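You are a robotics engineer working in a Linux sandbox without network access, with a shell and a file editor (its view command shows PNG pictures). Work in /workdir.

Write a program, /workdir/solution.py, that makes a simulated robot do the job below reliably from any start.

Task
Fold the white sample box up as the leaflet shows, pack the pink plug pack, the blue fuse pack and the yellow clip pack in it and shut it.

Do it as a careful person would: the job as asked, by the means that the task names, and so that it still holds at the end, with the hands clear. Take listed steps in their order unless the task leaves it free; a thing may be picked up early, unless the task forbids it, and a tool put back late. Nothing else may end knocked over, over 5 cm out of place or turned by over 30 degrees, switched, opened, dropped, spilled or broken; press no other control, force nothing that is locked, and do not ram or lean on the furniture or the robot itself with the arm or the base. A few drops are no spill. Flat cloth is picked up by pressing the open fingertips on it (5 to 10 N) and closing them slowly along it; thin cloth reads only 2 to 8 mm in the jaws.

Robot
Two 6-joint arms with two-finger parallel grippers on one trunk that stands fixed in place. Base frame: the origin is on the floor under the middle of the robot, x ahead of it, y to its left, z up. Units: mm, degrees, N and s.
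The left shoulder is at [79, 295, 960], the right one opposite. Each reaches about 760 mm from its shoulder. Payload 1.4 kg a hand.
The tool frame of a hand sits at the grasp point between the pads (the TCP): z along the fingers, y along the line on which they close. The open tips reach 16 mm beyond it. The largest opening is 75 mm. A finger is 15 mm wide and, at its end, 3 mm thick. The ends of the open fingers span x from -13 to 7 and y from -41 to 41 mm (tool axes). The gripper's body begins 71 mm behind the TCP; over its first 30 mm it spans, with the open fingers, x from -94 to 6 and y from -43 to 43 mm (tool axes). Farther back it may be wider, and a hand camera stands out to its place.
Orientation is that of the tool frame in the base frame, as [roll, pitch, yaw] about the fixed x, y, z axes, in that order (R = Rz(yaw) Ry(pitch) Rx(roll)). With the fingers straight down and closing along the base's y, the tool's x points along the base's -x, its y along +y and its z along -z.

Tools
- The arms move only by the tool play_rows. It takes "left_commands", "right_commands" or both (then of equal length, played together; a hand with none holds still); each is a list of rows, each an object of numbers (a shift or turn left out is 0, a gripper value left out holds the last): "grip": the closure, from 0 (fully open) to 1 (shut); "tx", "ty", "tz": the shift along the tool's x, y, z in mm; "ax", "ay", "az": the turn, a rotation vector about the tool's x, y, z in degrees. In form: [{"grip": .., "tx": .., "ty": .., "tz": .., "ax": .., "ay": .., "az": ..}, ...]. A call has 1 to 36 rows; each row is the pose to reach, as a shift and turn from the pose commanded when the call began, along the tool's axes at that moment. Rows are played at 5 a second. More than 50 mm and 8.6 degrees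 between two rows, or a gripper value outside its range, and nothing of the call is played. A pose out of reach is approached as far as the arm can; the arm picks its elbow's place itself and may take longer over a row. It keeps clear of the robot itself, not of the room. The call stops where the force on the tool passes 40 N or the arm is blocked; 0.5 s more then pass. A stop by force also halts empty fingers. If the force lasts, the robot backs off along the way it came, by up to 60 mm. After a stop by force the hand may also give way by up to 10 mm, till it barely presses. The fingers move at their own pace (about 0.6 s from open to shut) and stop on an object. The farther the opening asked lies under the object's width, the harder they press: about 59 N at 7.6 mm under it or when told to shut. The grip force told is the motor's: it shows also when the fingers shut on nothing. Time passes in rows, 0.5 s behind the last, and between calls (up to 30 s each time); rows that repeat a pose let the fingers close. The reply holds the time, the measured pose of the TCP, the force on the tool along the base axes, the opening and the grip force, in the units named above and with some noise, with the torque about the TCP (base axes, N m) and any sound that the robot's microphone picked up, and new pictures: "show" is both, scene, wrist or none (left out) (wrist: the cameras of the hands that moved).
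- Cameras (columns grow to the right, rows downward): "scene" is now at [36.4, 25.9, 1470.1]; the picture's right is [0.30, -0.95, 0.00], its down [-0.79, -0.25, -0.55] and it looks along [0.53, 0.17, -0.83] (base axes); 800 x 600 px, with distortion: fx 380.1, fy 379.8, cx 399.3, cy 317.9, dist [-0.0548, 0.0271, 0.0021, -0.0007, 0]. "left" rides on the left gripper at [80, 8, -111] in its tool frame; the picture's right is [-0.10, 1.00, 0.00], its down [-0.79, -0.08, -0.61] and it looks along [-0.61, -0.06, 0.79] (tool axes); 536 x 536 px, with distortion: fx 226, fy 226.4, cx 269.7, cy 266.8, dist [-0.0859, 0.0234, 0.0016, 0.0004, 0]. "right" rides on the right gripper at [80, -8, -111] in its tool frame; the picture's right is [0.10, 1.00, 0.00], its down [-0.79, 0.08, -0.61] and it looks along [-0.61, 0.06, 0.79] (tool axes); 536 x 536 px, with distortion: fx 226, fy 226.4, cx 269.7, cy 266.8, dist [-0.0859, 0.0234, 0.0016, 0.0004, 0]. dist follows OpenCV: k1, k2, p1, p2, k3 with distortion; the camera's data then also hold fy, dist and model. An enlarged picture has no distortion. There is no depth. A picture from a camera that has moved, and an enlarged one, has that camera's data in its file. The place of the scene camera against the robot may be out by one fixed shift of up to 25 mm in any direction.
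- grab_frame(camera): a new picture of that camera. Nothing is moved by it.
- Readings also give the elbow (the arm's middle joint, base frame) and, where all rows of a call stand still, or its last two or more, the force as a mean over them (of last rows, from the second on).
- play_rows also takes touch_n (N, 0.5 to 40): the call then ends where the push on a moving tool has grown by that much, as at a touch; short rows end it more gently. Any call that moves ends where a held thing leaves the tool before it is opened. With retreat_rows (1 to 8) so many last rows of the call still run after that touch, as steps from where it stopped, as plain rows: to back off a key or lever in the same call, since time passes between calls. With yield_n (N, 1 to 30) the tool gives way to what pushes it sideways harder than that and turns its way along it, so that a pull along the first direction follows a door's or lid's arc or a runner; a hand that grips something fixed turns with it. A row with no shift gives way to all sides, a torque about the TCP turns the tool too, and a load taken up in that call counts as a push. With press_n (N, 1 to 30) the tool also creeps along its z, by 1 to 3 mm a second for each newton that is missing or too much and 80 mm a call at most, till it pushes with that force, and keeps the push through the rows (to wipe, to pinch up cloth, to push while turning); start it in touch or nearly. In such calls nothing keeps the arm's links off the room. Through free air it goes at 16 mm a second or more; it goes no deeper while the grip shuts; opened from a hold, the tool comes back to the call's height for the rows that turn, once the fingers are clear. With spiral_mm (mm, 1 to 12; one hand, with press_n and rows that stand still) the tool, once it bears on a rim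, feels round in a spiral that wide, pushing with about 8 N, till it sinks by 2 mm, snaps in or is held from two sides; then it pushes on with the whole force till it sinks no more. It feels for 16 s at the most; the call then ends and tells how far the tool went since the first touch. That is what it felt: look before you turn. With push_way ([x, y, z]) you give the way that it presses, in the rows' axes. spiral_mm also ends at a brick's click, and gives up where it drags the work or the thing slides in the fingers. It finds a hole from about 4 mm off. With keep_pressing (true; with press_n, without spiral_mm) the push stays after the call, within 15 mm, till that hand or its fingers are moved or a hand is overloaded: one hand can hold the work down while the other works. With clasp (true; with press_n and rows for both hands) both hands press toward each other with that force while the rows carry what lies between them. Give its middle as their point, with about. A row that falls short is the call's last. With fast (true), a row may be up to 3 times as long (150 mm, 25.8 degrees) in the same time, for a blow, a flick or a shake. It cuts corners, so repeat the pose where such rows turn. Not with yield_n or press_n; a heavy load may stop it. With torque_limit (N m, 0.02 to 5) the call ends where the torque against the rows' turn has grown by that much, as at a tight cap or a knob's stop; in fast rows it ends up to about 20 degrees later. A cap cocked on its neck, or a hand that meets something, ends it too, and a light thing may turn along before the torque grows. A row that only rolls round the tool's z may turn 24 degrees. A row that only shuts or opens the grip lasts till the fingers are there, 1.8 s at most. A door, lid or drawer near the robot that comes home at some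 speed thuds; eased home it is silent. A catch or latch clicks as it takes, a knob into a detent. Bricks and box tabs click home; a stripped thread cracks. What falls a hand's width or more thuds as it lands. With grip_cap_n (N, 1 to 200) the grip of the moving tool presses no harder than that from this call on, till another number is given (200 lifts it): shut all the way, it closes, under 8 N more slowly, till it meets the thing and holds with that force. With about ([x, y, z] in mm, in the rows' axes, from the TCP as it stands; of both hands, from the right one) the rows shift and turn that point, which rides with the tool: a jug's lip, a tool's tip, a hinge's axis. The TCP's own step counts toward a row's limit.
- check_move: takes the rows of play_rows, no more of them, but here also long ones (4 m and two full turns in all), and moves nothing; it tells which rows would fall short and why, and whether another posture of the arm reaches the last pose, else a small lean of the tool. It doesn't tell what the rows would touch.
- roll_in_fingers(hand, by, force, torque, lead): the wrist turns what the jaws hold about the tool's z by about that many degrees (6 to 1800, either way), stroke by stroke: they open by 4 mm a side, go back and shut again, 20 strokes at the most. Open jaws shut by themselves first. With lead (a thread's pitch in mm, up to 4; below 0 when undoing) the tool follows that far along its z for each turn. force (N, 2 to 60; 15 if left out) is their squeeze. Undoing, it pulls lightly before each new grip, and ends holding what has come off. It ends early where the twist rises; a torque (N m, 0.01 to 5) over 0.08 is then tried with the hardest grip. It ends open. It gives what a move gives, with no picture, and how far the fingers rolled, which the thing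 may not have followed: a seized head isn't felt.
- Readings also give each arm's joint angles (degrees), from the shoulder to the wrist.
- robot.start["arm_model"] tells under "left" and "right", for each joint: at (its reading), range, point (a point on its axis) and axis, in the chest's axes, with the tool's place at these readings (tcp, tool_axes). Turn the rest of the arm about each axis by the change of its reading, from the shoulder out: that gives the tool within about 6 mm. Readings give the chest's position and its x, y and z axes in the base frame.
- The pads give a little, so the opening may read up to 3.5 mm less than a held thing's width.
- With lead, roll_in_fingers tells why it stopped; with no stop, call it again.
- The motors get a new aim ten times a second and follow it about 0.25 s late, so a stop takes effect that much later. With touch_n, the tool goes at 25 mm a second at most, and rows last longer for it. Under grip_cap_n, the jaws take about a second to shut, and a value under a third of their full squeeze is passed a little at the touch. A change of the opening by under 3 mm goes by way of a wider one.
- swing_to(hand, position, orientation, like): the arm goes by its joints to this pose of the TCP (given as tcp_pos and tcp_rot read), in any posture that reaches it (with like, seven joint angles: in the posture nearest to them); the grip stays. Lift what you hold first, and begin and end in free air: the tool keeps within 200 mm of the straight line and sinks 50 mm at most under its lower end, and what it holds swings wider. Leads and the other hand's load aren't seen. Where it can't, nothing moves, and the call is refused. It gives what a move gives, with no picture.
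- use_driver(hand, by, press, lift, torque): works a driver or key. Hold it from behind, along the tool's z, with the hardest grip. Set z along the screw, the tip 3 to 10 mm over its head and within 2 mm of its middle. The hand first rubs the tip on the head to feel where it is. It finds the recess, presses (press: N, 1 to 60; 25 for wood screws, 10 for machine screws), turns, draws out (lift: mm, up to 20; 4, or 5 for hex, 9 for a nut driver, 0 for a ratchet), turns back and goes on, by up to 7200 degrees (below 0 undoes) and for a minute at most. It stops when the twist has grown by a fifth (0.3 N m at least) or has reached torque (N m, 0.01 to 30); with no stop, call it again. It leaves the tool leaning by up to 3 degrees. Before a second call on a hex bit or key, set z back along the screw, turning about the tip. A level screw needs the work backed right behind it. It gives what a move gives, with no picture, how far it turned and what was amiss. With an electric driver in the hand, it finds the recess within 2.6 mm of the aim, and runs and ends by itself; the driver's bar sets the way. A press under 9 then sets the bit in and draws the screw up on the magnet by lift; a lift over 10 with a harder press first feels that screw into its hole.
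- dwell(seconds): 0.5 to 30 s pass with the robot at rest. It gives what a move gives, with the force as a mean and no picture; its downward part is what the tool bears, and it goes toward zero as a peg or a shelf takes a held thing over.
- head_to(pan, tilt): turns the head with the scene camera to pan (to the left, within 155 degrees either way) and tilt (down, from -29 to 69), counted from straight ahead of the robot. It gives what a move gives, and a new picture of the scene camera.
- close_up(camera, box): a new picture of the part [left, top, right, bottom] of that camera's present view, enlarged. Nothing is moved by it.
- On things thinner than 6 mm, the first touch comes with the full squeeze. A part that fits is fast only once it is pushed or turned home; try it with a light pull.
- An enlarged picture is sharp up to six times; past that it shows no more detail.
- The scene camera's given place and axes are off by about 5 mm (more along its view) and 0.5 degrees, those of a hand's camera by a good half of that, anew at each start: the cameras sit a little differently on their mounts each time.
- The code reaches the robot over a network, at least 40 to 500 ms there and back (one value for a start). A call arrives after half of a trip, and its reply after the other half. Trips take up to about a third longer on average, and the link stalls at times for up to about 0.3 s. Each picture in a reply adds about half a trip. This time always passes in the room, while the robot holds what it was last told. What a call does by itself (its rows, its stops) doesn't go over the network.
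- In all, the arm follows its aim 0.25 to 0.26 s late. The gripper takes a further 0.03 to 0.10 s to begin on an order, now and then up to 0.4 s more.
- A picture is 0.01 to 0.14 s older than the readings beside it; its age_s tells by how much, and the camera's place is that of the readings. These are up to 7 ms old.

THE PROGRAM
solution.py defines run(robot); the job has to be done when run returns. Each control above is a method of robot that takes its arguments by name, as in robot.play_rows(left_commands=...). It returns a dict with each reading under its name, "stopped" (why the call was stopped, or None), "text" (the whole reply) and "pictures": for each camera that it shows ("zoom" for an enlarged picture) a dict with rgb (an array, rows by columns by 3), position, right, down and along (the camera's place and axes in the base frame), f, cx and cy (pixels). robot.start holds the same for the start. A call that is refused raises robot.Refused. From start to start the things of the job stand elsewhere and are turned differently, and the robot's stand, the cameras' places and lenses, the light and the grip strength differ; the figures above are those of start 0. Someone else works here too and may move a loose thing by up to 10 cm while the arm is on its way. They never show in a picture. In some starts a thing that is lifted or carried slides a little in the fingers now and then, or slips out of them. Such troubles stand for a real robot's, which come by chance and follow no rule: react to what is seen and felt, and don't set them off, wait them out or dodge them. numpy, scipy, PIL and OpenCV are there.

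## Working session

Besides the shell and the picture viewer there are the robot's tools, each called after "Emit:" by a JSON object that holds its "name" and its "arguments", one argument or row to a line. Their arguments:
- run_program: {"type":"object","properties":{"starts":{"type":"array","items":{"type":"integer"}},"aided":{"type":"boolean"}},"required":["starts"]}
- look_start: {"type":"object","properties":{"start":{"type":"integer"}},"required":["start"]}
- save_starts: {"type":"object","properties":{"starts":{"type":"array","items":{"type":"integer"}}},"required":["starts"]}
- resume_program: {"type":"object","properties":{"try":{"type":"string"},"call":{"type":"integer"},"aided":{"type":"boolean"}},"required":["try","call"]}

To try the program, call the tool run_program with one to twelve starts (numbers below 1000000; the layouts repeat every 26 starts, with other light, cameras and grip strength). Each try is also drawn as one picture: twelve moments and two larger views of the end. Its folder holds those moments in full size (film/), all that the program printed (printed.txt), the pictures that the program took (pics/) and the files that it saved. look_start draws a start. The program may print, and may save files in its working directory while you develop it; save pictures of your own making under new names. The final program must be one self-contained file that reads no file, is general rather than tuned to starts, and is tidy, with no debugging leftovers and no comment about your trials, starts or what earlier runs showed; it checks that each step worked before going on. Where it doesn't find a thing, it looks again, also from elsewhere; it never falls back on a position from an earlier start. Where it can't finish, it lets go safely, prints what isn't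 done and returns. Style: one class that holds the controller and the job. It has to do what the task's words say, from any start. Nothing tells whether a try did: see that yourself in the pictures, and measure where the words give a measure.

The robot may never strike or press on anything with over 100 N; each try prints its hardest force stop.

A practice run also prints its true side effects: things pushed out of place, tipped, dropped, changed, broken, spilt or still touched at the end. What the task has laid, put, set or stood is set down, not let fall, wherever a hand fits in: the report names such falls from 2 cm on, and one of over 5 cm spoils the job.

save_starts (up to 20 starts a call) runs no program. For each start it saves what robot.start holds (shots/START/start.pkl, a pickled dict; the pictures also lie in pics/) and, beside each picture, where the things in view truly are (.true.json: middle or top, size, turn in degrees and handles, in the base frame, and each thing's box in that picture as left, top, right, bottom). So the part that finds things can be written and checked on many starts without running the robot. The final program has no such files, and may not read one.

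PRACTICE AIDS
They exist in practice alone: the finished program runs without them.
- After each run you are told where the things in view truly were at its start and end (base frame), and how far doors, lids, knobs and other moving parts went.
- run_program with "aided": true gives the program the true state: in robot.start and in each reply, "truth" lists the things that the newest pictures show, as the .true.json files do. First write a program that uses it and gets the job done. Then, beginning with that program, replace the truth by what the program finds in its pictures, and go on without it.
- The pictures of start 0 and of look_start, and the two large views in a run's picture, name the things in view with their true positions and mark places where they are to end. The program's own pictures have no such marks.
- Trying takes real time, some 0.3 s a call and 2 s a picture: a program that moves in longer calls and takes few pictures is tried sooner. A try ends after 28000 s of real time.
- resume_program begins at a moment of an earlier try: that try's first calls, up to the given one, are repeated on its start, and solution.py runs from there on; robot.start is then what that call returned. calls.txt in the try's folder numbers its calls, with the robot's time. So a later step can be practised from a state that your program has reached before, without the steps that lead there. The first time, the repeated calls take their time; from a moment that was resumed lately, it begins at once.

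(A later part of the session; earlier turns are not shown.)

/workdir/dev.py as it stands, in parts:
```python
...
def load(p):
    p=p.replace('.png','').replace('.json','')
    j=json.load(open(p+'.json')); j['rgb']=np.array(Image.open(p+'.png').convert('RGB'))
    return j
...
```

```bash
cd /workdir && cat src/15_room.py src/20_see.py
```

```text
    # ---------------------------------------------------------------- keeping clear

    @staticmethod
    def finger_balls(opening):
        """Balls (x, y, z, radius in the tool frame) that fill the two fingers."""
        balls = []
        for back in (1.4, 5, 10, 16, 23, 31, 40, 50, 61, 74):
            radius = np.interp(back, (0, 28, 55, 75), (1.35, 3.3, 8.5, 12))
            edge = np.interp(back, (0, 61, 72), (-6, -66, -92))
            for x in np.linspace(7 - radius, edge + radius, 3 + int(back / 14)):
                balls += [(x, s * (opening / 2 + radius), 16 - back, radius) for s in (-1, 1)]
        return np.array(balls)

    def bulk(self, hand, tools, opening):
        """Centres and radii of balls that fill a hand and its forearm, for tool poses in the box frame."""
        balls = [(x, y, -86, 17) for x in (-79, -56, -32, -9) for y in (-28, 0, 28)]
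        balls += [(-44, 0, -115, 31), (-44, 0, -140, 31), (-44, 0, -166, 36), (88, 9 if hand == "left" else -9, -122, 20)]
        balls = np.vstack([self.finger_balls(opening), balls, [(x, 0, -128, 11) for x in range(-5, 70, 17)]])
        centres = balls[:, :3] @ np.swapaxes(tools[..., :3, :3], -1, -2) + tools[..., None, :3, 3]
        q = np.radians(self.inverse(hand, inv(self.arm_base[hand]) @ self.box @ tools))[..., None, :]
        upper, fore, wrist = q[..., 1], q[..., 1] + q[..., 2] - np.radians(ELBOW_BEND), q[..., 1:4].sum(-1)
        along, down, out, radii = np.array([(1, 1, 45, 36), (1, 0.5, 35, 32), (1, 0, 0, 42), (0.8, 0, 0, 40),
                                            (0.6, 0, 0, 40), (0.4, 0, 0, 40)]).T
        reach = (SHOULDER_OUT + UPPER_ARM * np.sin(upper) + along * FOREARM * np.sin(fore)
                 + down * WRIST_LINK * np.sin(wrist) - out * np.cos(wrist))
        up = (UPPER_ARM * np.cos(upper) + along * FOREARM * np.cos(fore)
              + down * WRIST_LINK * np.cos(wrist) + out * np.sin(wrist))
        arm = self.shoulder[hand] + np.stack([reach * np.cos(q[..., 0]), reach * np.sin(q[..., 0]), up], -1)
        return np.concatenate([centres, apply(inv(self.box) @ self.arm_base[hand], arm)], -2), np.r_[balls[:, 3], radii]

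    @staticmethod
    def gap(one, other):
        """The least distance between two sets of balls; the first may hold many poses."""
        (a, ra), (b, rb) = one, other
        squares = (a ** 2).sum(-1)[..., None] + (b ** 2).sum(-1) - 2 * a @ b.T
        return (np.sqrt(np.maximum(squares, 0)) - rb - ra[:, None]).min((-1, -2))

    def panel_pose(self, name, angles=None):
        """What takes a panel from the flat blank to its place in the box frame."""
        parent, point, axis, _ = PANELS[name]
        if parent is None:
            return pose()
        crease = pose([*point, CARD / 2], turn("z", np.degrees(np.arctan2(axis[1], axis[0]))))
        angle = {**self.angle, **(angles or {})}[name]
        return self.panel_pose(parent, angles) @ crease @ pose(rotation=turn("x", angle)) @ inv(crease)

    @staticmethod
    def beside(name, points):
        """How far points of the flat blank's plane lie outside a panel's outline."""
        corners = cv2.convexHull(np.float32(PANELS[name][3]))[:, 0]
        normals = unit(np.roll(corners, -1, 0) - corners)[:, ::-1] * [1, -1]
        return (points[..., :2] @ normals.T - (corners * normals).sum(1)).max(-1)

    def card_gap(self, bulk, names=PANELS, angles=None):
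        """The least distance from a hand's balls to some panels."""
        gaps = []
        for name in names:
            local = apply(inv(self.panel_pose(name, angles)), bulk[0])
            gaps.append(np.hypot(np.maximum(self.beside(name, local), 0), local[..., 2] - CARD / 2) - CARD / 2 - bulk[1])
        return np.min(gaps, (0, -1))

    def world_gap(self, bulk):
        """The least distance from a hand's balls to the robot's trunk and to what stands around the box."""
        centres, radii = apply(self.box, bulk[0]), bulk[1]
        base = apply(self.table, centres)
        trunk = np.hypot(np.maximum(base[..., 0] - TRUNK_FRONT, 0), np.maximum(base[..., 2] - TRUNK_TOP, 0))
        clutter = np.interp(norm(centres[..., :2], axis=-1), (150, 160, 290, 300), (0, 20, 20, 65))
        above = np.where(radii > 10, centres[..., 2] - clutter, np.inf)
        behind = 150 + 0.3 * centres[..., 2] - centres[..., 0]
        return (np.min([trunk, above, behind], 0) - radii).min(-1)

    def other_gap(self, hand, bulk):
        """The least distance from a hand's balls to the other hand, as it stands and as it is aimed."""
        hand = other(hand)
        return np.min([self.gap(bulk, self.bulk(hand, inv(self.box) @ tool, self.opening[hand]))
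                       for tool in (self.where(hand), self.aim(hand))], 0)

    def reach_room(self, hand, tools):
        """How much room the joints have at poses in the box frame, weighed like a distance."""
        joints = self.joints_for(hand, self.box @ tools)
        return (np.minimum(joints - JOINT_LOW, JOINT_HIGH - joints) * [3, 3, 0.8, 3, 3, 3]).min(-1)

    def box_top(self):
        return max(apply(self.panel_pose(n), np.c_[p[3], np.zeros(len(p[3]))])[:, 2].max() for n, p in PANELS.items())

    def travel(self, hand, goal, opening):
        """Go up, over the box and the other hand, and down to a pose in the box frame."""
        if self.holder == hand:
            self.let_up(hand)
        start, frame = inv(self.box) @ self.aim(hand), inv(self.box) @ self.arm_base[hand]
        parked = self.inverse(hand, PARKED[hand]) + self.joint_error[hand]
        ways = []
        for detour in (0.0, 0.3, 0.6, 1.0):
            ends = [pose([0, 0, max(0, max(self.box_top(), 20) + 55 - p[2, 3])]) @ p for p in (start, goal)]
            a, b = np.clip(self.inverse(hand, inv(frame) @ ends), JOINT_LOW + 2, JOINT_HIGH - 2)
            t = np.linspace(0, 1, 2 + int((abs(a - b).max() + detour * abs(a - parked).max()) / 14))[:, None]
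            way = frame @ self.forward(hand, a + (b - a) * t + 4 * t * (1 - t) * detour * (parked - (a + b) / 2))
            bulk = self.bulk(hand, way, max(opening, self.opening[hand]))
            gaps = np.min([self.world_gap(bulk), self.other_gap(hand, bulk) - 10, self.card_gap(bulk)], 0)
            ways.append((min(gaps.min(), gaps[0] - 2, gaps[-1] - 2, 15), -detour, list(way)))
        way = max(ways, key=lambda w: w[:2])[2] + [goal]
        if not self.move(hand, way, 40.0, [self.opening[hand]] + [opening] * (len(way) - 1)):
            raise Stuck("the %s hand was stopped on its way" % hand)

    def park(self, hand):
        if norm(self.command[hand][:3, 3] - PARKED[hand][:3, 3]) > 30:
            self.travel(hand, inv(self.box) @ self.true_pose(hand, PARKED[hand]), self.opening[hand])

    # ---------------------------------------------------------------- the cameras

    @staticmethod
    def camera_pose(picture):
        axes = np.array([picture["right"], picture["down"], picture["along"]], float).T
        return pose(picture["position"], Rotation.from_matrix(axes).as_matrix())

    @staticmethod
    def project(picture, camera, points):
        local = (np.asarray(points, float) - camera[:3, 3]) @ camera[:3, :3]
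        depth = np.maximum(local[..., 2], 0.35 * norm(local, axis=-1))
        x, y = local[..., 0] / depth, local[..., 1] / depth
        if picture.get("dist") is not None:
            k1, k2, p1, p2, k3 = picture["dist"]
            r2 = x * x + y * y
            k = 1 + r2 * (k1 + r2 * (k2 + r2 * k3))
            x, y = x * k + 2 * p1 * x * y + p2 * (r2 + 2 * x * x), y * k + p1 * (r2 + 2 * y * y) + 2 * p2 * x * y
        return np.stack([picture["f"] * x + picture["cx"], picture.get("fy", picture["f"]) * y + picture["cy"]], -1)

    @staticmethod
    def whiteness(picture, blur):
        return cv2.GaussianBlur(np.asarray(picture["rgb"]).min(2).astype(np.float32), (0, 0), blur)

    @staticmethod
    def sample(image, pixels):
        return map_coordinates(image, [pixels[..., 1], pixels[..., 0]], order=1, mode="nearest")

    def top_view(self, picture, camera, image, xs, ys, height):
        """The image as seen from straight above on a level plane: rows along y, columns along x."""
        x, y = np.meshgrid(xs, ys)
        pixels = self.project(picture, camera, np.stack([x, y, np.full(x.shape, height)], -1)).astype(np.float32)
        return cv2.remap(image, pixels[..., 0], pixels[..., 1], cv2.INTER_LINEAR)

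    def enlarge(self, points):
        """An enlarged scene picture that holds these points of the table frame, and its camera in that frame."""
        pixels = self.project(self.scene, self.scene_base @ self.camera_pose(self.scene), points)
        size = np.array(self.scene["rgb"].shape[1::-1])
        half = size * np.clip((np.ptp(pixels, axis=0) / size).max() * 0.55, 1 / 12, 0.5)
        middle = np.clip((pixels.min(0) + pixels.max(0)) / 2, half, size - half)
        reply = self.robot.close_up(camera="scene", box=[int(v) for v in (*(middle - half), *(middle + half))])
        picture = reply["pictures"]["zoom"]
        return picture, self.scene_base @ self.camera_pose(picture)

    def hand_view(self, hand):
        """A picture of a hand's camera, and that camera in the table frame."""
        picture = self.robot.grab_frame(camera=hand)["pictures"][hand]
        read = self.camera_pose(picture) @ inv(self.mount[hand])
        return picture, self.true_pose(hand, read) @ self.mount[hand] @ from_step(self.mount_error[hand])

    # ---------------------------------------------------------------- finding the flat blank

    @staticmethod
    def blank_mask(xs, ys, yaw=0.0):
        """Which cells of a grid the flat blank covers."""
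        mask = np.zeros((len(ys), len(xs)), np.uint8)
        for _, _, _, outline in PANELS.values():
            corners = (np.array(outline) @ turn("z", yaw)[:2, :2].T - [xs[0], ys[0]]) / (xs[1] - xs[0])
            cv2.fillPoly(mask, [np.round(corners * 16).astype(np.int32)], 1, shift=4)
        return mask

    @staticmethod
    def rim_points(outline, spacing):
        """Points along an outline, and their outward normals."""
        corners = np.c_[outline, np.zeros(len(outline))]
        points, normals = [], []
        for a, b in zip(corners, np.roll(corners, -1, 0)):
            count = int(norm(b - a) / spacing)
            points += [a + (b - a) * (k + 0.5) / count for k in range(count)]
            normals += [np.cross(unit(b - a), [0, 0, 1])] * count
        return np.array(points), np.array(normals)

    def blank_edges(self):
        """The cut edges of the flat blank."""
        grid = np.arange(-300, 300, 0.5)
        mask = self.blank_mask(grid, grid)
        points, normals = map(np.vstack, zip(*[self.rim_points(p[3], 4.0) for p in PANELS.values()]))
        beyond = np.round((points + 1.5 * normals + 300) * 2).astype(int)
        cut = mask[beyond[:, 1], beyond[:, 0]] == 0
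        return map(np.vstack, zip((points[cut], normals[cut]), *[self.rim_points(slot, 4.0) for slot in SLOTS]))

    def search_blank(self, picture):
        """The blank's rough pose in the base frame, and how well its shape matches there."""
        camera, image = self.camera_pose(picture), self.whiteness(picture, 1.0)
        xs, ys, grid = np.arange(0, 1000, 6.0), np.arange(-700, 800, 6.0), np.arange(-282, 283, 6.0)
        heights = np.arange(600, 901, 30.0)
        views = [self.top_view(picture, camera, image, xs, ys, z) for z in heights]
        best = (0.0, None)
        for yaw in range(-60, 61, 4):
            inside = self.blank_mask(grid, grid, yaw)
            around = cv2.dilate(inside, np.ones((7, 7), np.uint8)) - inside
            rim = inside - cv2.erode(inside, np.ones((7, 7), np.uint8))
            kernel = (inside / inside.sum() + rim / rim.sum() - 2 * around / around.sum()).astype(np.float32) / 2
            for z, view in zip(heights, views):
                _, score, _, (col, row) = cv2.minMaxLoc(cv2.filter2D(view, -1, kernel, borderType=cv2.BORDER_REPLICATE))
                if score > best[0]:
                    best = (score, pose([xs[col], ys[row], z - CARD], turn("z", yaw)))
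        return best

    def fit_blank(self, picture, camera, slack, on_hand=False):
        """The camera's pose against the flat blank, from a guess; also the share of its edges that were found."""
        points, normals = self.blank_edges()
        size = np.array(picture["rgb"].shape[1::-1])

        def outline(guess, every=1):
            at, out = points[::every].copy(), normals[::every]
            at[:, 2] = np.where(((guess[:3, 3] - at) * out).sum(1) > 0, 0.0, CARD)
            pixels = self.project(picture, guess, at)
            along = unit(self.project(picture, guess, at + np.cross([0, 0, 0.5], out)) - pixels)
            seen = ((pixels > 6) & (pixels < size - 6)).all(1)
            if on_hand:
                seen &= ~self.behind_own_hand(picture, pixels)
            return at[seen], pixels[seen], along[seen, ::-1] * [-1, 1]

        def contrast(guess):
            _, pixels, out = outline(guess, 3)
            return np.clip(self.sample(soft, pixels - 5 * out) - self.sample(soft, pixels + 5 * out), -20, 80).sum()

        soft, sharp = self.whiteness(picture, 3.0), self.whiteness(picture, 0.7)
        tries = np.linspace(-slack, slack, 13)
        camera = max((camera @ from_step([0, 0, 0, x, y, z]) for x in tries for y in tries for z in (-3, 0, 3)),
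                     key=contrast)
        for reach in (14, 10, 6, 3, 3):
            at, pixels, out = outline(camera)
            offsets = np.arange(-reach, reach + 0.01, 0.25)
            line = pixels[:, None] + out[:, None] * offsets[:, None]
            fall = self.sample(sharp, line - out[:, None]) - self.sample(sharp, line + out[:, None])
            pick = (fall * np.exp(-(offsets / max(1.7 * reach, 12)) ** 2)).argmax(1)
            found = (fall.max(1) > 15) & (pick > 0) & (pick < len(offsets) - 1)
            if found.sum() < 40:
                return camera, 0.0
            edge = line[found, pick[found]]
            fit = least_squares(lambda s: ((self.project(picture, camera @ from_step(s), at[found]) - edge)
                                           * out[found]).sum(1), np.zeros(6), loss="cauchy", f_scale=reach / 6)
            camera = camera @ from_step(fit.x)
        return camera, (abs(fit.fun) < 1.5).sum() / len(at)

    @staticmethod
    def behind_own_hand(picture, pixels):
        """Which pixels of a hand's camera its own gripper may cover."""
        x, y = abs(pixels[..., 0] - picture["cx"]) / picture["f"], (pixels[..., 1] - picture["cy"]) / picture["f"]
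        return (y > -0.19) & (x < 0.52 + y)

    def find_blank(self):
        """Find the flat blank with the scene camera and lay the table frame on it."""
        for pan, tilt in ((8, 58), (35, 58), (-25, 58), (8, 42)):
            self.reading = self.robot.head_to(pan=pan, tilt=tilt)
            self.scene = self.reading["pictures"]["scene"]
            score, guess = self.search_blank(self.scene)
            if score < 15:
                continue
            self.scene_base = inv(guess)
            picture, camera = self.enlarge([(x, y, 0) for x in (-125, 125) for y in (-165, 260)])
            camera, share = self.fit_blank(picture, camera, 1.2)
            if share > 0.6:
                self.scene_base = camera @ inv(self.camera_pose(picture))
                seen = inv(self.scene_base)
                self.table = pose(seen[:3, 3], turn("z", np.degrees(np.arctan2(seen[1, 0], seen[0, 0]))))
                self.arm_base = {h: inv(self.table) for h in HANDS}
                return
        raise Stuck("the flat box was not found")

    # ---------------------------------------------------------------- learning where the hands truly are

    def sight_fingertips(self, hand):
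        """Note the rays from a hand's camera to its open fingertips, seen against the white card."""
        view = self.robot.start["pictures"][hand]
        half = self.reading[hand + "_gripper_width"] / 2 + 1.4
        tips = np.array([[6.5, -half, 15.5], [6.5, half, 15.5]])
        middle = self.project(view, self.mount[hand], tips).mean(0)
        reply = self.robot.close_up(camera=hand, box=[int(v) for v in (*(middle - 85), *(middle + 85))])
        picture = reply["pictures"]["zoom"]
        image, rays = self.whiteness(picture, 0.7), []
        for u, v in self.project(picture, self.mount[hand], tips):
            cols, rows = np.arange(u - 40, u + 40, 0.25), np.arange(v - 40, v + 50, 0.25)
            patch = self.sample(image, np.stack(np.meshgrid(cols, rows), -1))
            dark, light = np.percentile(patch, (3, 70))
            _, labels, stats, _ = cv2.connectedComponentsWithStats((patch < (dark + light) / 2).astype(np.uint8))
            finger = 1 + stats[1:, cv2.CC_STAT_AREA].argmax()
            top = stats[finger, cv2.CC_STAT_TOP]
            across = cols[labels[min(top + 32, len(rows) - 1)] == finger]
            if top == 0 or light - dark < 40 or not 32 <= len(across) <= 100:
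                return False
            rays.append([(across.mean() - picture["cx"]) / picture["f"], (rows[top] - picture["cy"]) / picture["f"]])
        self.tip_rays[hand] = tips, np.array(rays)
        return True

    def fit_arm(self, hand):
        """Fit the errors of an arm's joints, base and camera mount to all its sightings of the blank."""
        reads, cameras = map(np.array, zip(*self.sightings[hand]))
        joints = self.inverse(hand, reads)
        usual = np.array([0.7, 0.7, 1, 4, 4, 4, 20, 20, 20, 0.6, 0.6, 1.2, 2.5, 2.5, 2.5, 0.3, 0.3, 0.3])
        shoulder = pose(self.shoulder[hand])

        def misfit(scaled):
            errors = scaled * usual
            self.joint_error[hand], self.mount_error[hand] = errors[:6], errors[12:]
            self.arm_base[hand] = inv(self.table) @ shoulder @ from_step(errors[6:12]) @ inv(shoulder)
            tool_in_camera = inv(self.mount[hand] @ from_step(errors[12:]))
            tools = self.arm_base[hand] @ self.forward(hand, joints + errors[:6])
            parts = [(to_step(inv(tools) @ cameras @ tool_in_camera) / [1, 1, 1, 0.3, 0.3, 0.3]).ravel(), scaled]
            if hand in self.tip_rays:
                tips = apply(tool_in_camera, self.tip_rays[hand][0])
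                parts.append((tips[:, :2] / tips[:, 2:] - self.tip_rays[hand][1]).ravel() / 0.001)
            return np.concatenate(parts)

        return misfit(least_squares(misfit, np.zeros(18), loss="soft_l1", f_scale=3.0).x)
```

```bash
cd /workdir && cat src/30_hold.py src/35_shift.py src/40_fold.py src/45_ears.py
```

```text
    # ---------------------------------------------------------------- holding the box down

    @staticmethod
    def merged(*bulks):
        """One set of balls out of several, each of which may hold many poses."""
        return (np.vstack([c.reshape(-1, 3) for c, _ in bulks]),
                np.concatenate([np.broadcast_to(r, c.shape[:-1]).ravel() for c, r in bulks]))

    def raised(self, angles=None):
        """The panels that do not lie flat."""
        return [n for n in PANELS if self.panel_pose(n, angles)[2, 2] < 0.99]

    def plan_hold(self, hand, spots, force, work, stages):
        """The best pose in which shut fingers press on one of some spots, and how much room it has.

        It keeps clear of the balls that the working hand sweeps, and of the panels at each of some stages.
        """
        spot, way, lean, spin = (a.ravel() for a in np.meshgrid(
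            range(len(spots)), np.arange(0, 360, 15), np.arange(10, 59, 8), np.arange(0, 360, 30)))
        rotations = turn("z", way) @ turn("y", lean) @ turn("z", spin) @ DOWN
        corners = np.c_[np.clip(-40 * rotations[:, 2, :2], (-6, -2.7), (7, 2.7)), np.full(len(spot), TIP)]
        tools = placed(np.array([[*s, CARD] for s in spots])[spot], rotations, corners)
        aims = self.pushing(hand, tools, [0, 0, -force])
        room = np.minimum(self.reach_room(hand, tools), self.reach_room(hand, aims) + 12)
        cost = 0.12 * lean + 1.0 * spot
        best = (-np.inf, -np.inf, None)
        for k in np.argsort(cost - np.minimum(room, 25)):
            if min(room[k], 25) - cost[k] <= best[0]:
                break
            bulk = self.bulk(hand, tools[k], 0)
            least = min(25, room[k], self.world_gap(bulk) + 5, self.gap(bulk, work) - 3)
            if least - cost[k] > best[0]:
                least = min(least, self.gap(self.bulk(hand, aims[k], 0), work),
                            *(self.card_gap(bulk, self.raised(s), s) + 15 for s in stages if self.raised(s)))
            if least - cost[k] > best[0]:
                best = (least - cost[k], least, tools[k])
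        return best[1:]

    def hold_for(self, strokes, spots, force, stages):
        """Choose one of some strokes, and press the box down with the other hand, clear of it.

        A stroke is its merit, its hand, and that hand's poses, aims and openings.
        """
        best, tried = (-np.inf, None, None), []
        for stroke in strokes:
            merit, hand, tools, aims, openings = stroke
            if merit <= best[0] or len(tried) == 8:
                break
            if any(h == hand and norm(to_step(inv(t) @ tools[0])[3:]) < 35 for h, t in tried):
                continue
            tried.append((hand, tools[0]))
            some = np.linspace(0, len(tools) - 1, 5).round().astype(int)
            work = self.merged(*[self.bulk(hand, np.array([tools[k], aims[k]]), openings[k]) for k in some])
            room, hold = self.plan_hold(other(hand), spots, force, work, stages)
            if room > 5 and merit + min(room - 18, 0) > best[0]:
                best = (merit + min(room - 18, 0), stroke[1:], hold)
        _, stroke, hold = best
        if stroke is None:
            raise Stuck("there is no room for both hands at the box")
        holder = other(stroke[0])
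        if self.holder != holder or norm(to_step(inv(self.box @ hold) @ self.where(holder))) > 14:
            self.park(stroke[0])
            self.travel(holder, pose([0, 0, 14]) @ hold, 0)
            self.move(holder, [pose([0, 0, -4]) @ hold, self.pushing(holder, hold, [0, 0, -force])], 10.0)
            self.holder = holder
        return stroke

    def let_up(self, hand):
        """Take the load off the holding hand and lift it a little."""
        tool, self.holder = inv(self.box) @ self.where(hand), None
        self.move(hand, [tool, pose([0, 0, 18]) @ tool], 14.0)

    # ---------------------------------------------------------------- bringing the box within reach

    def pinch_reach(self, panel, shifts):
        """How much room the arms would have for pinching a panel after each of some shifts of the box."""
        width, places = PINCHES[panel]
        rows = [(-2, 70, 0, PINCH_PUSH, PINCH_PULL, 0), (24, 30, 0, PINCH_PUSH, PINCH_PULL, 0)]
        return np.max([self.pinch_room((hand, shifts @ self.crease_frame(panel, along), flip, tilt), 70 - width, rows)[1].min(-1)
                       for hand, along, flip, tilt in product(HANDS, places[-2:], (1, -1), TILTS[:3])], 0)

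    def bring_in_reach(self, panels):
        """Slide the box, if need be, to the nearest free place where these panels can be pinched."""
        if min(self.pinch_reach(p, pose()) for p in panels) > 2:
            return
        x, y, yaw = (a.ravel() for a in np.meshgrid(np.arange(-90, 31, 10), np.arange(-100, 61, 20), np.arange(-20, 21, 5)))
        shifts = pose(np.c_[x, y, 0 * x], turn("z", yaw))
        reach = np.min([self.pinch_reach(p, shifts) for p in panels], 0)
        k = (np.minimum(reach, 10) - 0.1 * np.hypot(x, y) - 0.25 * abs(yaw)).argmax()
        self.say('shift', x[k], y[k], yaw[k], reach[k])
        self.slide_box(shifts[k])

    def slide_box(self, shift):
        """Take the box by its near side and slide it over the table."""
        wall, plans = self.panel_pose("near side"), []
        for hand, y, flip, tilt in product(HANDS, (0, 20, -20), (1, -1), (0, 15, -15, 30, -30)):
            grasp = placed(apply(wall, (-101, y, CARD / 2)), turn("y", self.angle["near side"] - 90) @ turn("x", tilt)
                           @ turn("z", 90 * flip) @ DOWN, (0, 0, 8))
            bulk = self.bulk(hand, np.array([grasp, shift @ grasp]), 30)
            room = min(self.reach_room(hand, np.array([grasp, shift @ grasp])).min(), self.world_gap(bulk).min(), 25)
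            plans.append((room - 0.3 * abs(tilt) - 0.1 * abs(y) + 3 * (hand == "left"), hand, grasp))
        _, hand, grasp = max(plans, key=lambda p: p[0])
        self.park(other(hand))
        self.travel(hand, grasp @ pose([0, 0, -35]), 34)
        self.move(hand, [grasp], 10.0)
        self.move(hand, [], opening=0, rest=4, grip_cap_n=30)
        self.move(hand, [pose([0, 0, 3]) @ shift @ grasp, shift @ grasp], 6.0, rest=1)
        self.move(hand, [shift @ grasp] * 4 + [shift @ grasp @ pose([0, 0, -50])], 15.0, 40)
        self.box = self.box @ shift
        self.look(hand, ["near side"])

    # ---------------------------------------------------------------- folding a panel with one hand

    @staticmethod
    def crease_frame(panel, along=0.0):
        """A frame on the table under a panel's crease, with x toward its free edge."""
        _, point, axis, _ = PANELS[panel]
        return pose([*point, 0], turn("z", np.degrees(np.arctan2(axis[0], -axis[1])))) @ pose([0, along, 0])

    def pinch_poses(self, way, inset, rows, most=MOST_GIVE):
        """Poses and aims of a hand whose inner fingertip stands on the card, inset from a crease.

        A row holds the inward roll, the opening, the tip's height over the card, the push down, the pull inward
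        and the share of the push that the outer fingertip bears.
        """
        hand, crease, flip, tilt = way
        roll, opening, height, down, inward, share = np.array(rows, float).T
        upright, zero = turn("x", tilt) @ turn("z", 90 * flip) @ DOWN, 0 * roll
        inner = np.c_[zero + np.clip(-40 * upright[2, 0], -6, 7), flip * opening / 2, zero + TIP]
        lift = CARD + height + 2 * np.sin(np.radians(np.maximum(roll, 0)))
        tools = crease[..., None, :, :] @ placed(np.c_[zero - inset, zero, lift], turn("y", -roll) @ upright, inner)
        forces = np.c_[-inward, zero, -down] @ inv(crease[..., :3, :3])
        return tools, self.pushing(hand, tools, forces, inner - np.outer(share * flip * opening, [0, 1, 0]), most)

    def pinch_room(self, way, inset, rows):
        """The poses of a pinch, and how much room the arm has at each."""
        tools, aims = self.pinch_poses(way, inset, rows, 1.5 * MOST_GIVE)
        give = norm((aims - tools)[..., :3, 3], axis=-1)
        return tools, np.min([self.reach_room(way[0], tools) - 5, self.reach_room(way[0], aims), 1.35 * MOST_GIVE - give], 0)

    @staticmethod
    def pinched_angle(width, inset, roll, opening):
        """How far a panel is bent when the outer finger bears on it."""
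        beyond = opening - inset * np.cos(np.radians(roll)) - CARD / 2
        if beyond > 0:
            return roll + np.degrees(np.arccos(min(beyond / width, 1)))
        return roll + 90 + np.degrees(np.arctan2(-beyond, inset * np.sin(np.radians(roll)) + CARD))

    def plan_pinch(self, panel, inset, openings):
        """How far a pinch can roll, and the hand, place, way round and tilt that suit it best."""
        rolls, others = np.arange(-2, 39, 4), [n for n in self.raised() if n != panel and PANELS[n][0] != panel]
        rows = [(r, openings[int(r > 10)], 0, PINCH_PUSH, PINCH_PULL, 0) for r in rolls]
        best = (-np.inf, 0, None)
        for tilt, hand, (rank, along), flip in product(TILTS, HANDS, enumerate(PINCHES[panel][1]), (1, -1)):
            way = hand, self.crease_frame(panel, along), flip, tilt
            heading = (inv(self.box @ way[1]) @ self.where(hand))[1, 0]
            bonus = 3 * (hand == "left") - flip * heading - 0.7 * rank - 0.25 * abs(tilt)
            if 35 + bonus <= best[0]:
                continue
            tools, room = self.pinch_room(way, inset, rows)
            if room[0] > 0:
                bulk = self.bulk(hand, tools, openings[1])
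                room = np.min([room, self.world_gap(bulk) - 3] + [self.card_gap(bulk, [n]) - 3 for n in others], 0)
            top = rolls[np.cumprod(room > 0) > 0].max(initial=-99)
            score = min(top, 30) + min(room[0], 20) / 4 + bonus
            if score > best[0]:
                best = (score, top, way)
        return best[1:]

    def pinch(self, panel, goal):
        """Stand one fingertip beside a crease, take the panel's edge with the other, and roll and close the hand."""
        creases = ["rim", "inner"] if panel == "rim" else [panel]
        width, angle = PINCHES[panel][0], np.radians(sum(self.angle[n] for n in creases))
        edge = width * np.cos(angle) + CARD / 2 * np.sin(angle)
        inset = min(FULL_OPENING - 5 - edge, width + 6)
        span = inset + edge
        top, way = self.plan_pinch(panel, inset, (span, span - 10 - 40 * np.sin(angle)))
        if top < 14:
            raise Stuck("the box's %s is out of reach" % panel)
        hand, crease, flip, _ = way
        shut = max((w for w in range(4, 60) if self.pinched_angle(width, inset, top, w) >= goal), default=4)

        def play(rows, opening, step=30.0, **options):
            if not self.move(hand, self.pinch_poses(way, inset, rows)[1], step, opening, **options):
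                raise Stuck("stopped")
            self.note(hand, crease, flip, width)
            return self.reading[hand + "_gripper_width"]

        def reached():
            tool = inv(self.box @ crease) @ self.where(hand)
            return self.pinched_angle(width, -apply(tool, (0, flip * span / 2, TIP))[0],
                                      np.degrees(np.arcsin(-flip * tool[2, 1])), span)

        self.park(other(hand))
        self.travel(hand, self.pinch_poses(way, inset, [(-2.3, FULL_OPENING, 12 + width * np.sin(angle), 0, 0, 0)])[0][0],
                    FULL_OPENING)
        play([(-2.3, FULL_OPENING, -8, 0, 0, 0), (-2.3, FULL_OPENING, 0, PINCH_PUSH, 2, 0.35)], FULL_OPENING, 12.0)
        span = play([(-2.3, span, 0, PINCH_PUSH, 5, 0.3), (-2.3, span, 0, PINCH_PUSH, PINCH_PULL, 0.15)], shut,
                    grip_cap_n=PINCH_GRIP, rest=2)
        rolls = np.linspace(3, top, 2 + int(top / 8))
        spans = np.maximum(span - rolls * (0.3 + 0.8 * np.sin(angle)), shut)
        span = play([(r, w, 0, PINCH_PUSH, PINCH_PULL, -0.1) for r, w in zip(rolls, spans)], shut)
        for _ in range(3):
            if reached() > top + 45 and span > shut + 4:
                span = play([(top, max(span - 15, shut), 0, PINCH_PUSH, PINCH_PULL - 2, 0)], shut, rest=5)
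        if reached() > max(goal - 15, 100):
            self.reading = self.robot.dwell(seconds=20)
            self.note(hand, crease, flip, width)
        for name in creases:
            self.angle[name] = max(self.angle[name], 0.6 * (reached() / len(creases) - 15))
        wide = FULL_OPENING
        play([(top, (span + wide) / 2, 0, 16, 2, 0), (top, wide, 0, 12, 0, 0), (top, wide, 0, 8, 0, 0),
              (top, wide, 0, 0, 0, 0), (top - 8, wide, 15, 0, 0, 0), (0, wide, 65, 0, 0, 0)], wide)
        self.look(hand, creases)

    def bend(self, panel, goal, enough):
        """Bend a panel over toward one angle till it springs back no farther than to another."""
        for _ in range(5):
            self.pinch(panel, goal)
            if self.angle[panel] >= enough:
                return
        raise Stuck("the box's %s would not fold up" % panel)

    # ---------------------------------------------------------------- the ears

    def against(self, panel, angles, rotations, point, opening=0.0):
        """Tool poses at which the fingers touch a panel's outer face, with their tip by a point of the flat panel."""
        frame, balls = self.panel_pose(panel, angles), self.finger_balls(opening)
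        local = placed([*point, 0], frame[:3, :3].T @ rotations, (0, 0, TIP))
        centres = balls[:, :3] @ np.swapaxes(local[..., :3, :3], -1, -2) + local[..., None, :3, 3]
        depth = np.where(self.beside(panel, centres) < 2, centres[..., 2] + balls[:, 3], -np.inf).max(-1)
        local[..., 2, 3] -= depth
        return frame @ local

    def ear_strokes(self, ear):
        """The ways in which either hand can sweep an ear inward with its shut fingers, best first."""
        _, (x, y), _, _ = PANELS[ear]
        side = PANELS[ear][0]
        stages = [{ear: -18}, {ear: 0}] + [{ear: a, side: self.angle[side] + 10 * np.cos(np.radians(a))}
                                           for a in np.linspace(20, EAR_SWEEP, 8)]
        way, lean, spin = (a.ravel() for a in np.meshgrid(np.arange(0, 360, 30), (8, 18, 28, 38), np.arange(0, 360, 30)))
        rotations = turn("z", way) @ turn("y", lean) @ turn("z", spin) @ DOWN
        tools = np.stack([self.against(ear, s, rotations, (x, y + 32 * np.sign(y))) for s in stages], 1)
        forces = [self.panel_pose(ear, s)[:3, 2] * 2.0 * (s[ear] > 0) for s in stages]
        strokes = []
        for hand in HANDS:
            aims = self.pushing(hand, tools, forces)
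            room = np.minimum(self.reach_room(hand, tools) - 3, self.reach_room(hand, aims)).min(1)
            for k in np.flatnonzero(room > 5):
                bulk = self.bulk(hand, tools[k, ::3], 0)
                gaps = [self.card_gap(bulk, [n]) + 8 for n in self.raised() if n != ear]
                least = min(room[k], 20, np.min(gaps + [self.world_gap(bulk)]))
                cost = 0.4 * lean[k] + 6 * ((hand == "left") != (y > 0)) - 4 * rotations[k, 1, 0] * -np.sign(y)
                strokes.append((least - cost, hand, tools[k], aims[k], np.zeros(len(stages))))
        return sorted(strokes, key=lambda s: -s[0]), stages[3::2]

    def fold_ear(self, ear):
        """Sweep an ear far into the box, so that it stays across the box's end."""
        end = np.sign(PANELS[ear][1][1])
        for _ in range(4):
            strokes, stages = self.ear_strokes(ear)
            hand, tools, aims, _ = self.hold_for(strokes, [(0, -end * y) for y in (40, 85, 10)], 15, stages)
            self.travel(hand, pose([0, 0, 35]) @ tools[0], 0)
            self.move(hand, aims, 12.0)
            self.st('swept', hand, (0, 0, 16), hand)
            self.reading = self.robot.dwell(seconds=5)
            self.move(hand, [*tools[:-7:-1], pose([0, 0, 50]) @ tools[-6]], 15.0)
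            self.angle[ear] = 0.6 * (EAR_SWEEP - 20)
            self.look(hand, [ear, PANELS[ear][0]])
            if self.angle[ear] >= 68:
                return
        raise Stuck("the box's %s would not fold in" % ear)
```

```bash
cd /workdir && cat src/90_dev.py b build.py dry.py off.py rect.py exp/e25.py exp/e3.py
```

```text
import pickle, base64, time
np.set_printoptions(precision=1,suppress=True,linewidth=200)
TN={'':'floor','front wall':'front','wall top':'rim','inner wall':'inner','back wall':'back','lid':'lid','lid flap':'flap'}
for a,b in (('left','near'),('right','far')):
    TN.update({a+' side':b+' side',a+' front ear':b+' front ear',a+' back ear':b+' back ear',a+' lid wing':b+' wing'})
def short(n): return ''.join(w[0] for w in n.split()).upper() if ' ' in n else n
class Spy:
    def __init__(s,r,n=0): s.r=r; s.n=n; s.start=r.start; s.Refused=r.Refused; s.truth={}; s.fresh={}; s.log=open('log.txt','w'); s.calls=[]
    def __getattr__(s,k):
        f=getattr(s.r,k)
        def g(**kw):
            s.n+=1
            r=f(**kw)
            for t in r.get('truth') or []:
                n=t['name']
                if n.startswith('white sample box') and n[17:] in TN: n=TN[n[17:]]
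                s.truth[n]=t
            if r.get('truth'): s.fresh={TN.get(t['name'][17:]):t for t in r['truth'] if t['name'].startswith('white sample box')}
            odd=[l for l in r['text'].split('\n') if not l.startswith(('left_','right_','clock','chest','head')) and 'joints allow' not in l and 'an f, cx' not in l]
            print(s.n,k,r.get('clock'),[ (np.array(r[h+'_wrist_force']).tolist(),r[h+'_gripper_width']) for h in HANDS if h+'_wrist_force' in r],odd,r.get('stopped') or '',file=s.log,flush=True)
            for c,p in (r.get('pictures') or {}).items(): p['call']=s.n
            return r
        return g
class Dev(BoxJob):
    def __init__(s,robot,state=None):
        if state:
            s.__dict__.update(pickle.loads(base64.b64decode(state))); s.robot=Spy(robot,s.ncall); s.reading=s.saved_reading
            s.scene['rgb']=np.zeros((600,800,3),np.uint8)
        else: super().__init__(Spy(robot))
    def state(s):
        d={k:v for k,v in s.__dict__.items() if k not in('robot','reading') and not callable(v)}
        d['saved_reading']={k:v for k,v in s.reading.items() if k not in('pictures','truth')}; d['ncall']=s.robot.n
        d['scene']={k:v for k,v in s.scene.items() if k!='rgb'}
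        return d
    def save(s,tag=''):
        s.reading=s.robot.dwell(seconds=0.5)
        pickle.dump(s.state(),open(f'state_{s.robot.n}.pkl','wb')); s.say('saved',s.robot.n,tag)
    def move(s,*a,**k):
        r=super().move(*a,**k)
        s.robot.calls.append((s.robot.n,dict(s.command),{k:v for k,v in s.reading.items() if k not in('pictures','truth','text')}))
        pickle.dump(s.robot.calls,open('calls.pkl','wb')); return r
    def say(s,*a): print('#',*a,file=s.robot.log,flush=True)
    def tr(s):
        f=s.robot.fresh
        o=' '.join(f"{short(n)}={t['now']:.1f}" for n,t in f.items() if n and 'now' in t and abs(t['now'])>0.5)
        if 'floor' in f: t=f['floor']; o+=f" | box {t['centre']} {t['yaw']} tilt {t.get('tilt')}"
        return o
    def st(s,tag,h,pt=(0,0,16),cam=None):
        if cam: s.robot.grab_frame(camera=cam)
        B=inv(s.box)
        s.say(s.robot.n,tag,h,'aim',apply(B@s.aim(h),pt),'at',apply(B@s.where(h),pt),'F',s.force(h),'gap %.0f/%.0f'%tuple(s.gap(*[s.bulk(k,B@f(k),s.opening[k]) for k in HANDS]) for f in (s.where,s.aim)),s.tr() if cam else '')
    verbose=True; holder=None
    def note(s,h,C,flip,W):
        if not s.verbose: return
        w=s.reading[h+'_gripper_width']; g=s.reading[h+'_grip_force']; P=inv(s.box@C)@s.where(h); roll=np.degrees(np.arcsin(-flip*P[2,1]))
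        i=apply(P,(0,flip*w/2,16)); o=apply(P,(0,-flip*w/2,16)); F=s.force(h)@C[:3,:3]
        if w>72: return
        s.robot.grab_frame(camera=h)
        s.say(s.robot.n,h[0],flip,'w %.0f g %.0f roll %.0f tilt %.0f'%(w,g,roll,np.degrees(np.arcsin(P[1,2]))),'in',i[::2],'out',o[::2],'F',F.round(),'est %.0f'%s.pinched_angle(W,-i[0],roll,w),s.tr().split('|')[0])
    def true_state(s,fresh):
        ang={**getattr(s,'true_angle',dict.fromkeys(PANELS,0.)),**{n:t['now'] for n,t in fresh.items() if n and 'now' in t}}; s.true_angle=ang
        names=[n for n in fresh if n and 'centre' in fresh[n]]
        mid=lambda n:(np.min(PANELS[n][3],0)+np.max(PANELS[n][3],0))/2
        names=[n for n in names if 'wing' not in n and n!='inner']
        a=np.array([apply(s.panel_pose(n,ang),[*mid(n),1.5]) for n in names])[:,:2]; b=np.array([fresh[n]['centre'] for n in names])[:,:2]
        za=(a-a.mean(0))@[1,1j]; zb=(b-b.mean(0))@[1,1j]; yaw=np.degrees(np.angle((zb*za.conj()).sum())); R=turn('z',yaw)
        return pose([*(b.mean(0)-R[:2,:2]@a.mean(0)),750],R),ang
    true_table=pose([458.36,42.52,750],turn('z',-4.73))
    def look(s,h,panels=()):
        if h=='scene': s.robot.grab_frame(camera='scene'); pic,cam=s.enlarge(apply(s.box,[(x,y,0) for x in (-125,125) for y in (-165,260)]))
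        else: pic,cam=s.hand_view(h)
        if DRY:
            for n in panels: s.angle[n]=min(95,s.angle[n]+25)
            return True
        B,ang=s.true_state(s.robot.fresh); B=inv(s.true_table)@B
        pickle.dump(dict(pic=pic,cam=cam,hand=h,box=s.box,angle=dict(s.angle),tbox=B,tangle=ang,panels=panels,state=s.state()),open(f'look_{s.robot.n:03d}.pkl','wb'))
        s.box=B; s.angle=dict(ang)
        s.say(s.robot.n,'LOOK',to_step(B)[[0,1,5]],' '.join(f'{short(n)}={a:.0f}' for n,a in ang.items() if abs(a)>1)); return True
    def snap(s,tag,c=(0,40,0),r=170):
        p,_=s.enlarge(apply(s.box,np.array(c)+np.array([[r*.7,0,0],[-r*.7,0,0],[0,r,0],[0,-r,0]])))
        cv2.imwrite(f'snap_{s.robot.n:03d}_{tag}.jpg',p['rgb'][...,::-1])
def tool(p,yaw=0,lx=0,ly=0,pt=(0,0,16)):
    R=Rotation.from_rotvec([-ly,lx,0],degrees=True).as_matrix()@turn('z',yaw)@DOWN
    return pose(np.array(p)-R@pt,R)
def at(p,R,pt): return pose(np.array(p)-R@pt,R)
def watch(j,h,p,tag,r=50):
    v=j.lens[h]; cam=j.where(h)@j.mount[h]@from_step(j.mount_error[h])
    u=np.clip(j.project(v,cam,apply(j.box,p)),r,535-r)
    z=j.robot.close_up(camera=h,box=[int(a) for a in (*(u-r),*(u+r))])['pictures']['zoom']
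    cv2.imwrite(f'w_{j.robot.n:03d}_{tag}.jpg',z['rgb'][::-1,::-1,::-1])
def lens(j):
    j.lens={h:{k:v for k,v in j.robot.grab_frame(camera=h)['pictures'][h].items() if k!='rgb'} for h in HANDS}
DRY=False
#!/bin/sh
# ./b eN [run call] [grep]
cd /workdir
if [ -n "$2" ] && [ "$2" != - ]; then python3 build.py exp/$1.py runs/$2_*/state_$3.pkl; else python3 build.py exp/$1.py; fi && python3 dry.py $4
import sys,glob,base64
parts=sorted(glob.glob('src/[0-8]*.py'))
src=''.join(open(p).read() for p in parts)
if len(sys.argv)>1:
    src+='\n'+open('src/90_dev.py').read()
    src+='\nSTATE=%r\n'%(base64.b64encode(open(sys.argv[2],'rb').read()).decode() if len(sys.argv)>2 else None)
    src+=open(sys.argv[1]).read()
else: src=src.rstrip()+'\n\n\ndef run(robot):\n    BoxJob(robot).run()\n'
compile(src,'solution.py','exec')
open('solution.py','w').write(src)
open('core.py','w').write(''.join(open(p).read() for p in parts))
# dry run of the dev build against a mock robot: catches crashes and row limits
import os,sys,pickle,base64,numpy as np,time
sys.path.insert(0,'/workdir')
import solution as S
from solution import *
start=pickle.load(open('/workdir/shots/7/start.pkl','rb'))
os.makedirs('/tmp/dry',exist_ok=True); os.chdir('/tmp/dry')
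class Mock:
    Refused=KeyError
    def __init__(s):
        s.start=start; st=pickle.loads(base64.b64decode(STATE)) if STATE else None
        s.r=dict(st['saved_reading'] if st else start); s.t=0
        s.cmd=dict(st['command']) if st else {h:pose(start[h+'_tcp_pos'],Rotation.from_euler('xyz',start[h+'_tcp_rot'],degrees=True).as_matrix()) for h in HANDS}
    def out(s,**k):
        for h in HANDS:
            s.r[h+'_tcp_pos']=s.cmd[h][:3,3].tolist(); s.r[h+'_tcp_rot']=Rotation.from_matrix(s.cmd[h][:3,:3]).as_euler('xyz',degrees=True).tolist()
        tr=[dict(name='white sample box '+n,now=45.,centre=[458,42,751],yaw=-5) for n in TN]
        return dict(s.r,text='',stopped=None,truth=tr,clock=round(s.t,1),**k)
    def play_rows(s,**k):
        for h in HANDS:
            rows=k.get(h+'_commands')
            if not rows: continue
            assert 1<=len(rows)<=36; last=np.eye(4); s.t+=len(rows)/5+.7
            for r in rows:
                P=from_step([r[a] for a in ('tx','ty','tz','ax','ay','az')]); d=to_step(inv(last)@P); last=P
                assert norm(d[:3])<50 and norm(d[3:])<8.6 and 0<=r['grip']<=1,(d,r)
            s.cmd[h]=s.cmd[h]@last; s.r[h+'_gripper_width']=75*(1-r['grip'])
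        return s.out()
    def swing_to(s,hand,position,orientation,**k):
        s.cmd[hand]=pose(position,Rotation.from_euler('xyz',orientation,degrees=True).as_matrix()); return s.out()
    def dwell(s,seconds): assert .5<=seconds<=30; s.t+=seconds; return s.out()
    def grab_frame(s,camera): return s.out(pictures={camera:dict(start['pictures'][camera])})
    def head_to(s,**k): return s.grab_frame('scene')
    def close_up(s,camera,box): return s.out(pictures={'zoom':dict(start['pictures'][camera])})
S.DRY=True
t=time.time(); S.run(Mock()); print('dry ok %.0fs'%(time.time()-t))
if len(sys.argv)>1: os.system("grep '^#' log.txt | grep -E '%s' | cut -c1-170"%sys.argv[1])
import sys,importlib,pickle,time
import solution as S
from solution import *
class R: pass
def offline():
    r=R(); r.start=None; r.Refused=KeyError; j=Dev(r,STATE); j.say=print; return j
from core import *
import pickle
POSES=[[509.47,207.41,-24.04],[523.08,91.5,6.13],[438.55,36.56,9.38],[494.17,110.5,20.1],[447.91,195.56,15.83],[422.86,188.62,11.77],[481.6,126.06,-20.94],[458.36,42.52,-4.73],[410.2,37.25,-17.57],[549.2,150.11,25.99],[374.6,131.08,-7.47],[404.28,164.1,11.22],[499.37,137.39,0.96]]
class R: pass
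def job(s,cls=BoxJob):
    r=R(); r.start=pickle.load(open(f'shots/{s}/start.pkl','rb')); r.Refused=KeyError; j=cls(r)
    x,y,a=POSES[s]; j.table=pose([x,y,750],turn('z',a)); j.arm_base={h:inv(j.table) for h in HANDS}; j.scene_base=inv(j.table); return j
if __name__=='__main__':
    ims=[]
    for s in range(12):
        j=job(s); p=j.scene; cam=j.scene_base@j.camera_pose(p)
        xs=np.arange(-200,260,2.); ys=np.arange(-420,360,2.)
        v=j.top_view(p,cam,np.asarray(p['rgb']),xs,ys,0).transpose(1,0,2)[::-1,::-1].copy()
        for x in (-150,-125,125,150,175): cv2.line(v,(0,int((258-x)/2)),(390,int((258-x)/2)),(255,0,0),1)
        cv2.putText(v,str(s),(3,18),0,.7,(255,255,0),2); ims.append(v)
    cv2.imwrite('pics/m.jpg',np.vstack([np.hstack(ims[i:i+4]) for i in (0,4,8)])[...,::-1])
def run(robot):
    j=Dev(robot,STATE)
    j.bring_in_reach(['far side']); j.save(); j.bend('far side',143,76)
    j.save()
    for e in ('far back ear','near back ear','far front ear','near front ear'):
        t=time.time(); j.fold_ear(e); j.say(e,j.holder,time.time()-t,[(inv(j.box)@j.where(h))[:3,[0,2]].T.round(1).tolist() for h in HANDS])
    j.save()
def tool(p,yaw=0,lx=0,ly=0,pt=(0,0,16)):
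    # lx,ly: lean of the hand's body toward +x / +y of the box
    R=Rotation.from_rotvec([-ly,lx,0],degrees=True).as_matrix()@turn('z',yaw)@DOWN
    return pose(np.array(p)-R@pt,R)
def run(robot):
    j=Dev(robot); t0=time.time()
    for h,s in (('left',1),('right',-1)): j.swing(h,pose([230,s*430,1000],DOWN))
    j.find_blank(); j.say('table',j.table[:3,3],to_step(j.table)[5],time.time()-t0)
    for h,s in (('left',1),('right',-1)):
        sh=apply(inv(j.table),j.shoulder[h]); u=unit(sh[:2]); az=np.degrees(np.arctan2(-u[1],-u[0])); v=np.array([-u[1],u[0]])
        for k,(p,yaw,a,b) in enumerate([([0,20,110],0,25,0),([-20,0,45],0,25,0),([60,0,40],-40,30,0),([-60,0,40],40,15,20),([0,60*s,40],40,30,-20),([0,-60,40],-40,40,20),([0,0,40],0,40,0)]):
            l=a*u+b*v; P=tool(p,az+yaw,*l)
            j.move(h,[P],rest=1)
            pic,cam=j.hand_view(h); cam2,share=j.fit_blank(pic,cam,7 if k==0 else 2,True)
            if share>.6: j.sightings[h].append((j.camera_pose(pic)@inv(j.mount[h]),cam2))
            if k and h not in j.tip_rays: j.say('tips',j.sight_fingertips(h))
            r=j.fit_arm(h)
            j.say(h,k,'room %.0f'%j.joint_room(h,P),'share %.2f'%share,'pred err',to_step(j.mount[h]@inv(cam)@cam2@inv(j.mount[h])),j.joint_error[h],j.mount_error[h],'%.0f'%(time.time()-t0))
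        j.say(r[:42].reshape(-1,6).std(0),r[-4:])
        j.move(h,[tool([-60,s*220,150],az,*(20*u))],opening=0)
    j.save()
```

View /workdir/start0/pics/000_scene.png

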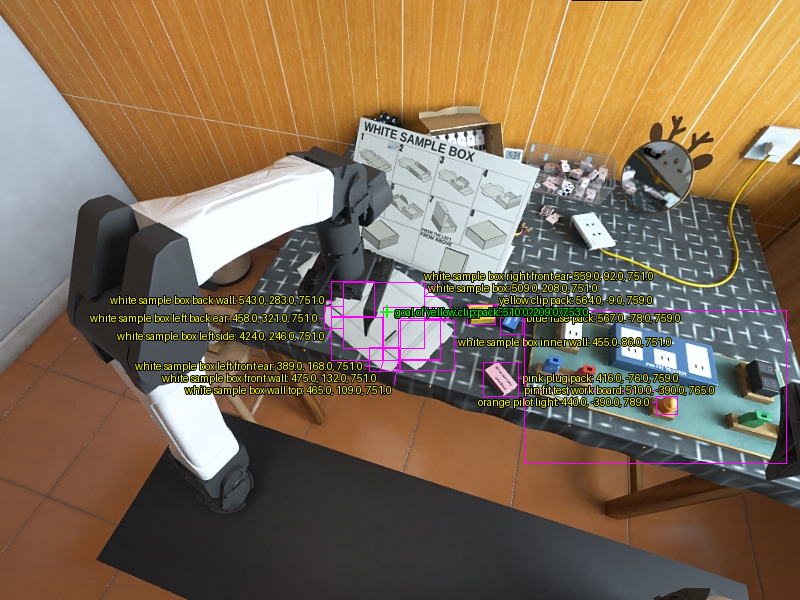

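```bash
cd /workdir && python3 rect.py && ls runs | tail -5 && ls runs/037_start7 runs/038_start7 && cat lg wm && python3 -c "
import json
for t in json.load(open('shots/7/pics/000_scene.true.json')): print(t)
" | cut -c1-330
```

```text
034_start7
035_start7
036_start7
037_start7
038_start7
runs/037_start7:
calls.pkl
calls.txt
film
film.png
log.txt
look_050.pkl
look_060.pkl
look_072.pkl
pics
printed.txt
solution.py
state_73.pkl

runs/038_start7:
calls.pkl
calls.txt
film
film.png
log.txt
look_084.pkl
look_094.pkl
look_104.pkl
look_114.pkl
look_124.pkl
look_134.pkl
pics
printed.txt
solution.py
#!/bin/sh
d=${1:-$(ls -d /workdir/runs/* | tail -1)}; echo $d; grep -v '\[\] $' $d/log.txt | grep -v "grab_frame\|\[''\] $" | cut -c1-${W:-260}
#!/usr/bin/env python3
import sys,glob
from PIL import Image,ImageDraw
d=sorted(glob.glob('/workdir/runs/*'))[-1]
cols=int(sys.argv[1]) if len(sys.argv)>1 else 3
crop=tuple(map(int,sys.argv[2].split(','))) if len(sys.argv)>2 and sys.argv[2]!='-' else None
pat=sys.argv[3] if len(sys.argv)>3 else 'w_*.jpg'
fs=sorted(glob.glob(pat if '/' in pat else d+'/'+pat)); ims=[Image.open(f) for f in fs]
if crop: ims=[m.crop(crop) for m in ims]
w=min(ims[0].width,1500//cols); ims=[m.resize((w,m.height*w//m.width),Image.LANCZOS) for m in ims]; h=max(m.height for m in ims)
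o=Image.new('RGB',(w*cols,h*-(-len(ims)//cols)))
for i,(m,f) in enumerate(zip(ims,fs)):
    ImageDraw.Draw(m).text((3,3),f.split('/')[-1][:-4],fill=(255,0,0)); o.paste(m,(i%cols*w,i//cols*h))
o.save('/workdir/pics/m.jpg',quality=90)
time_s
things
```

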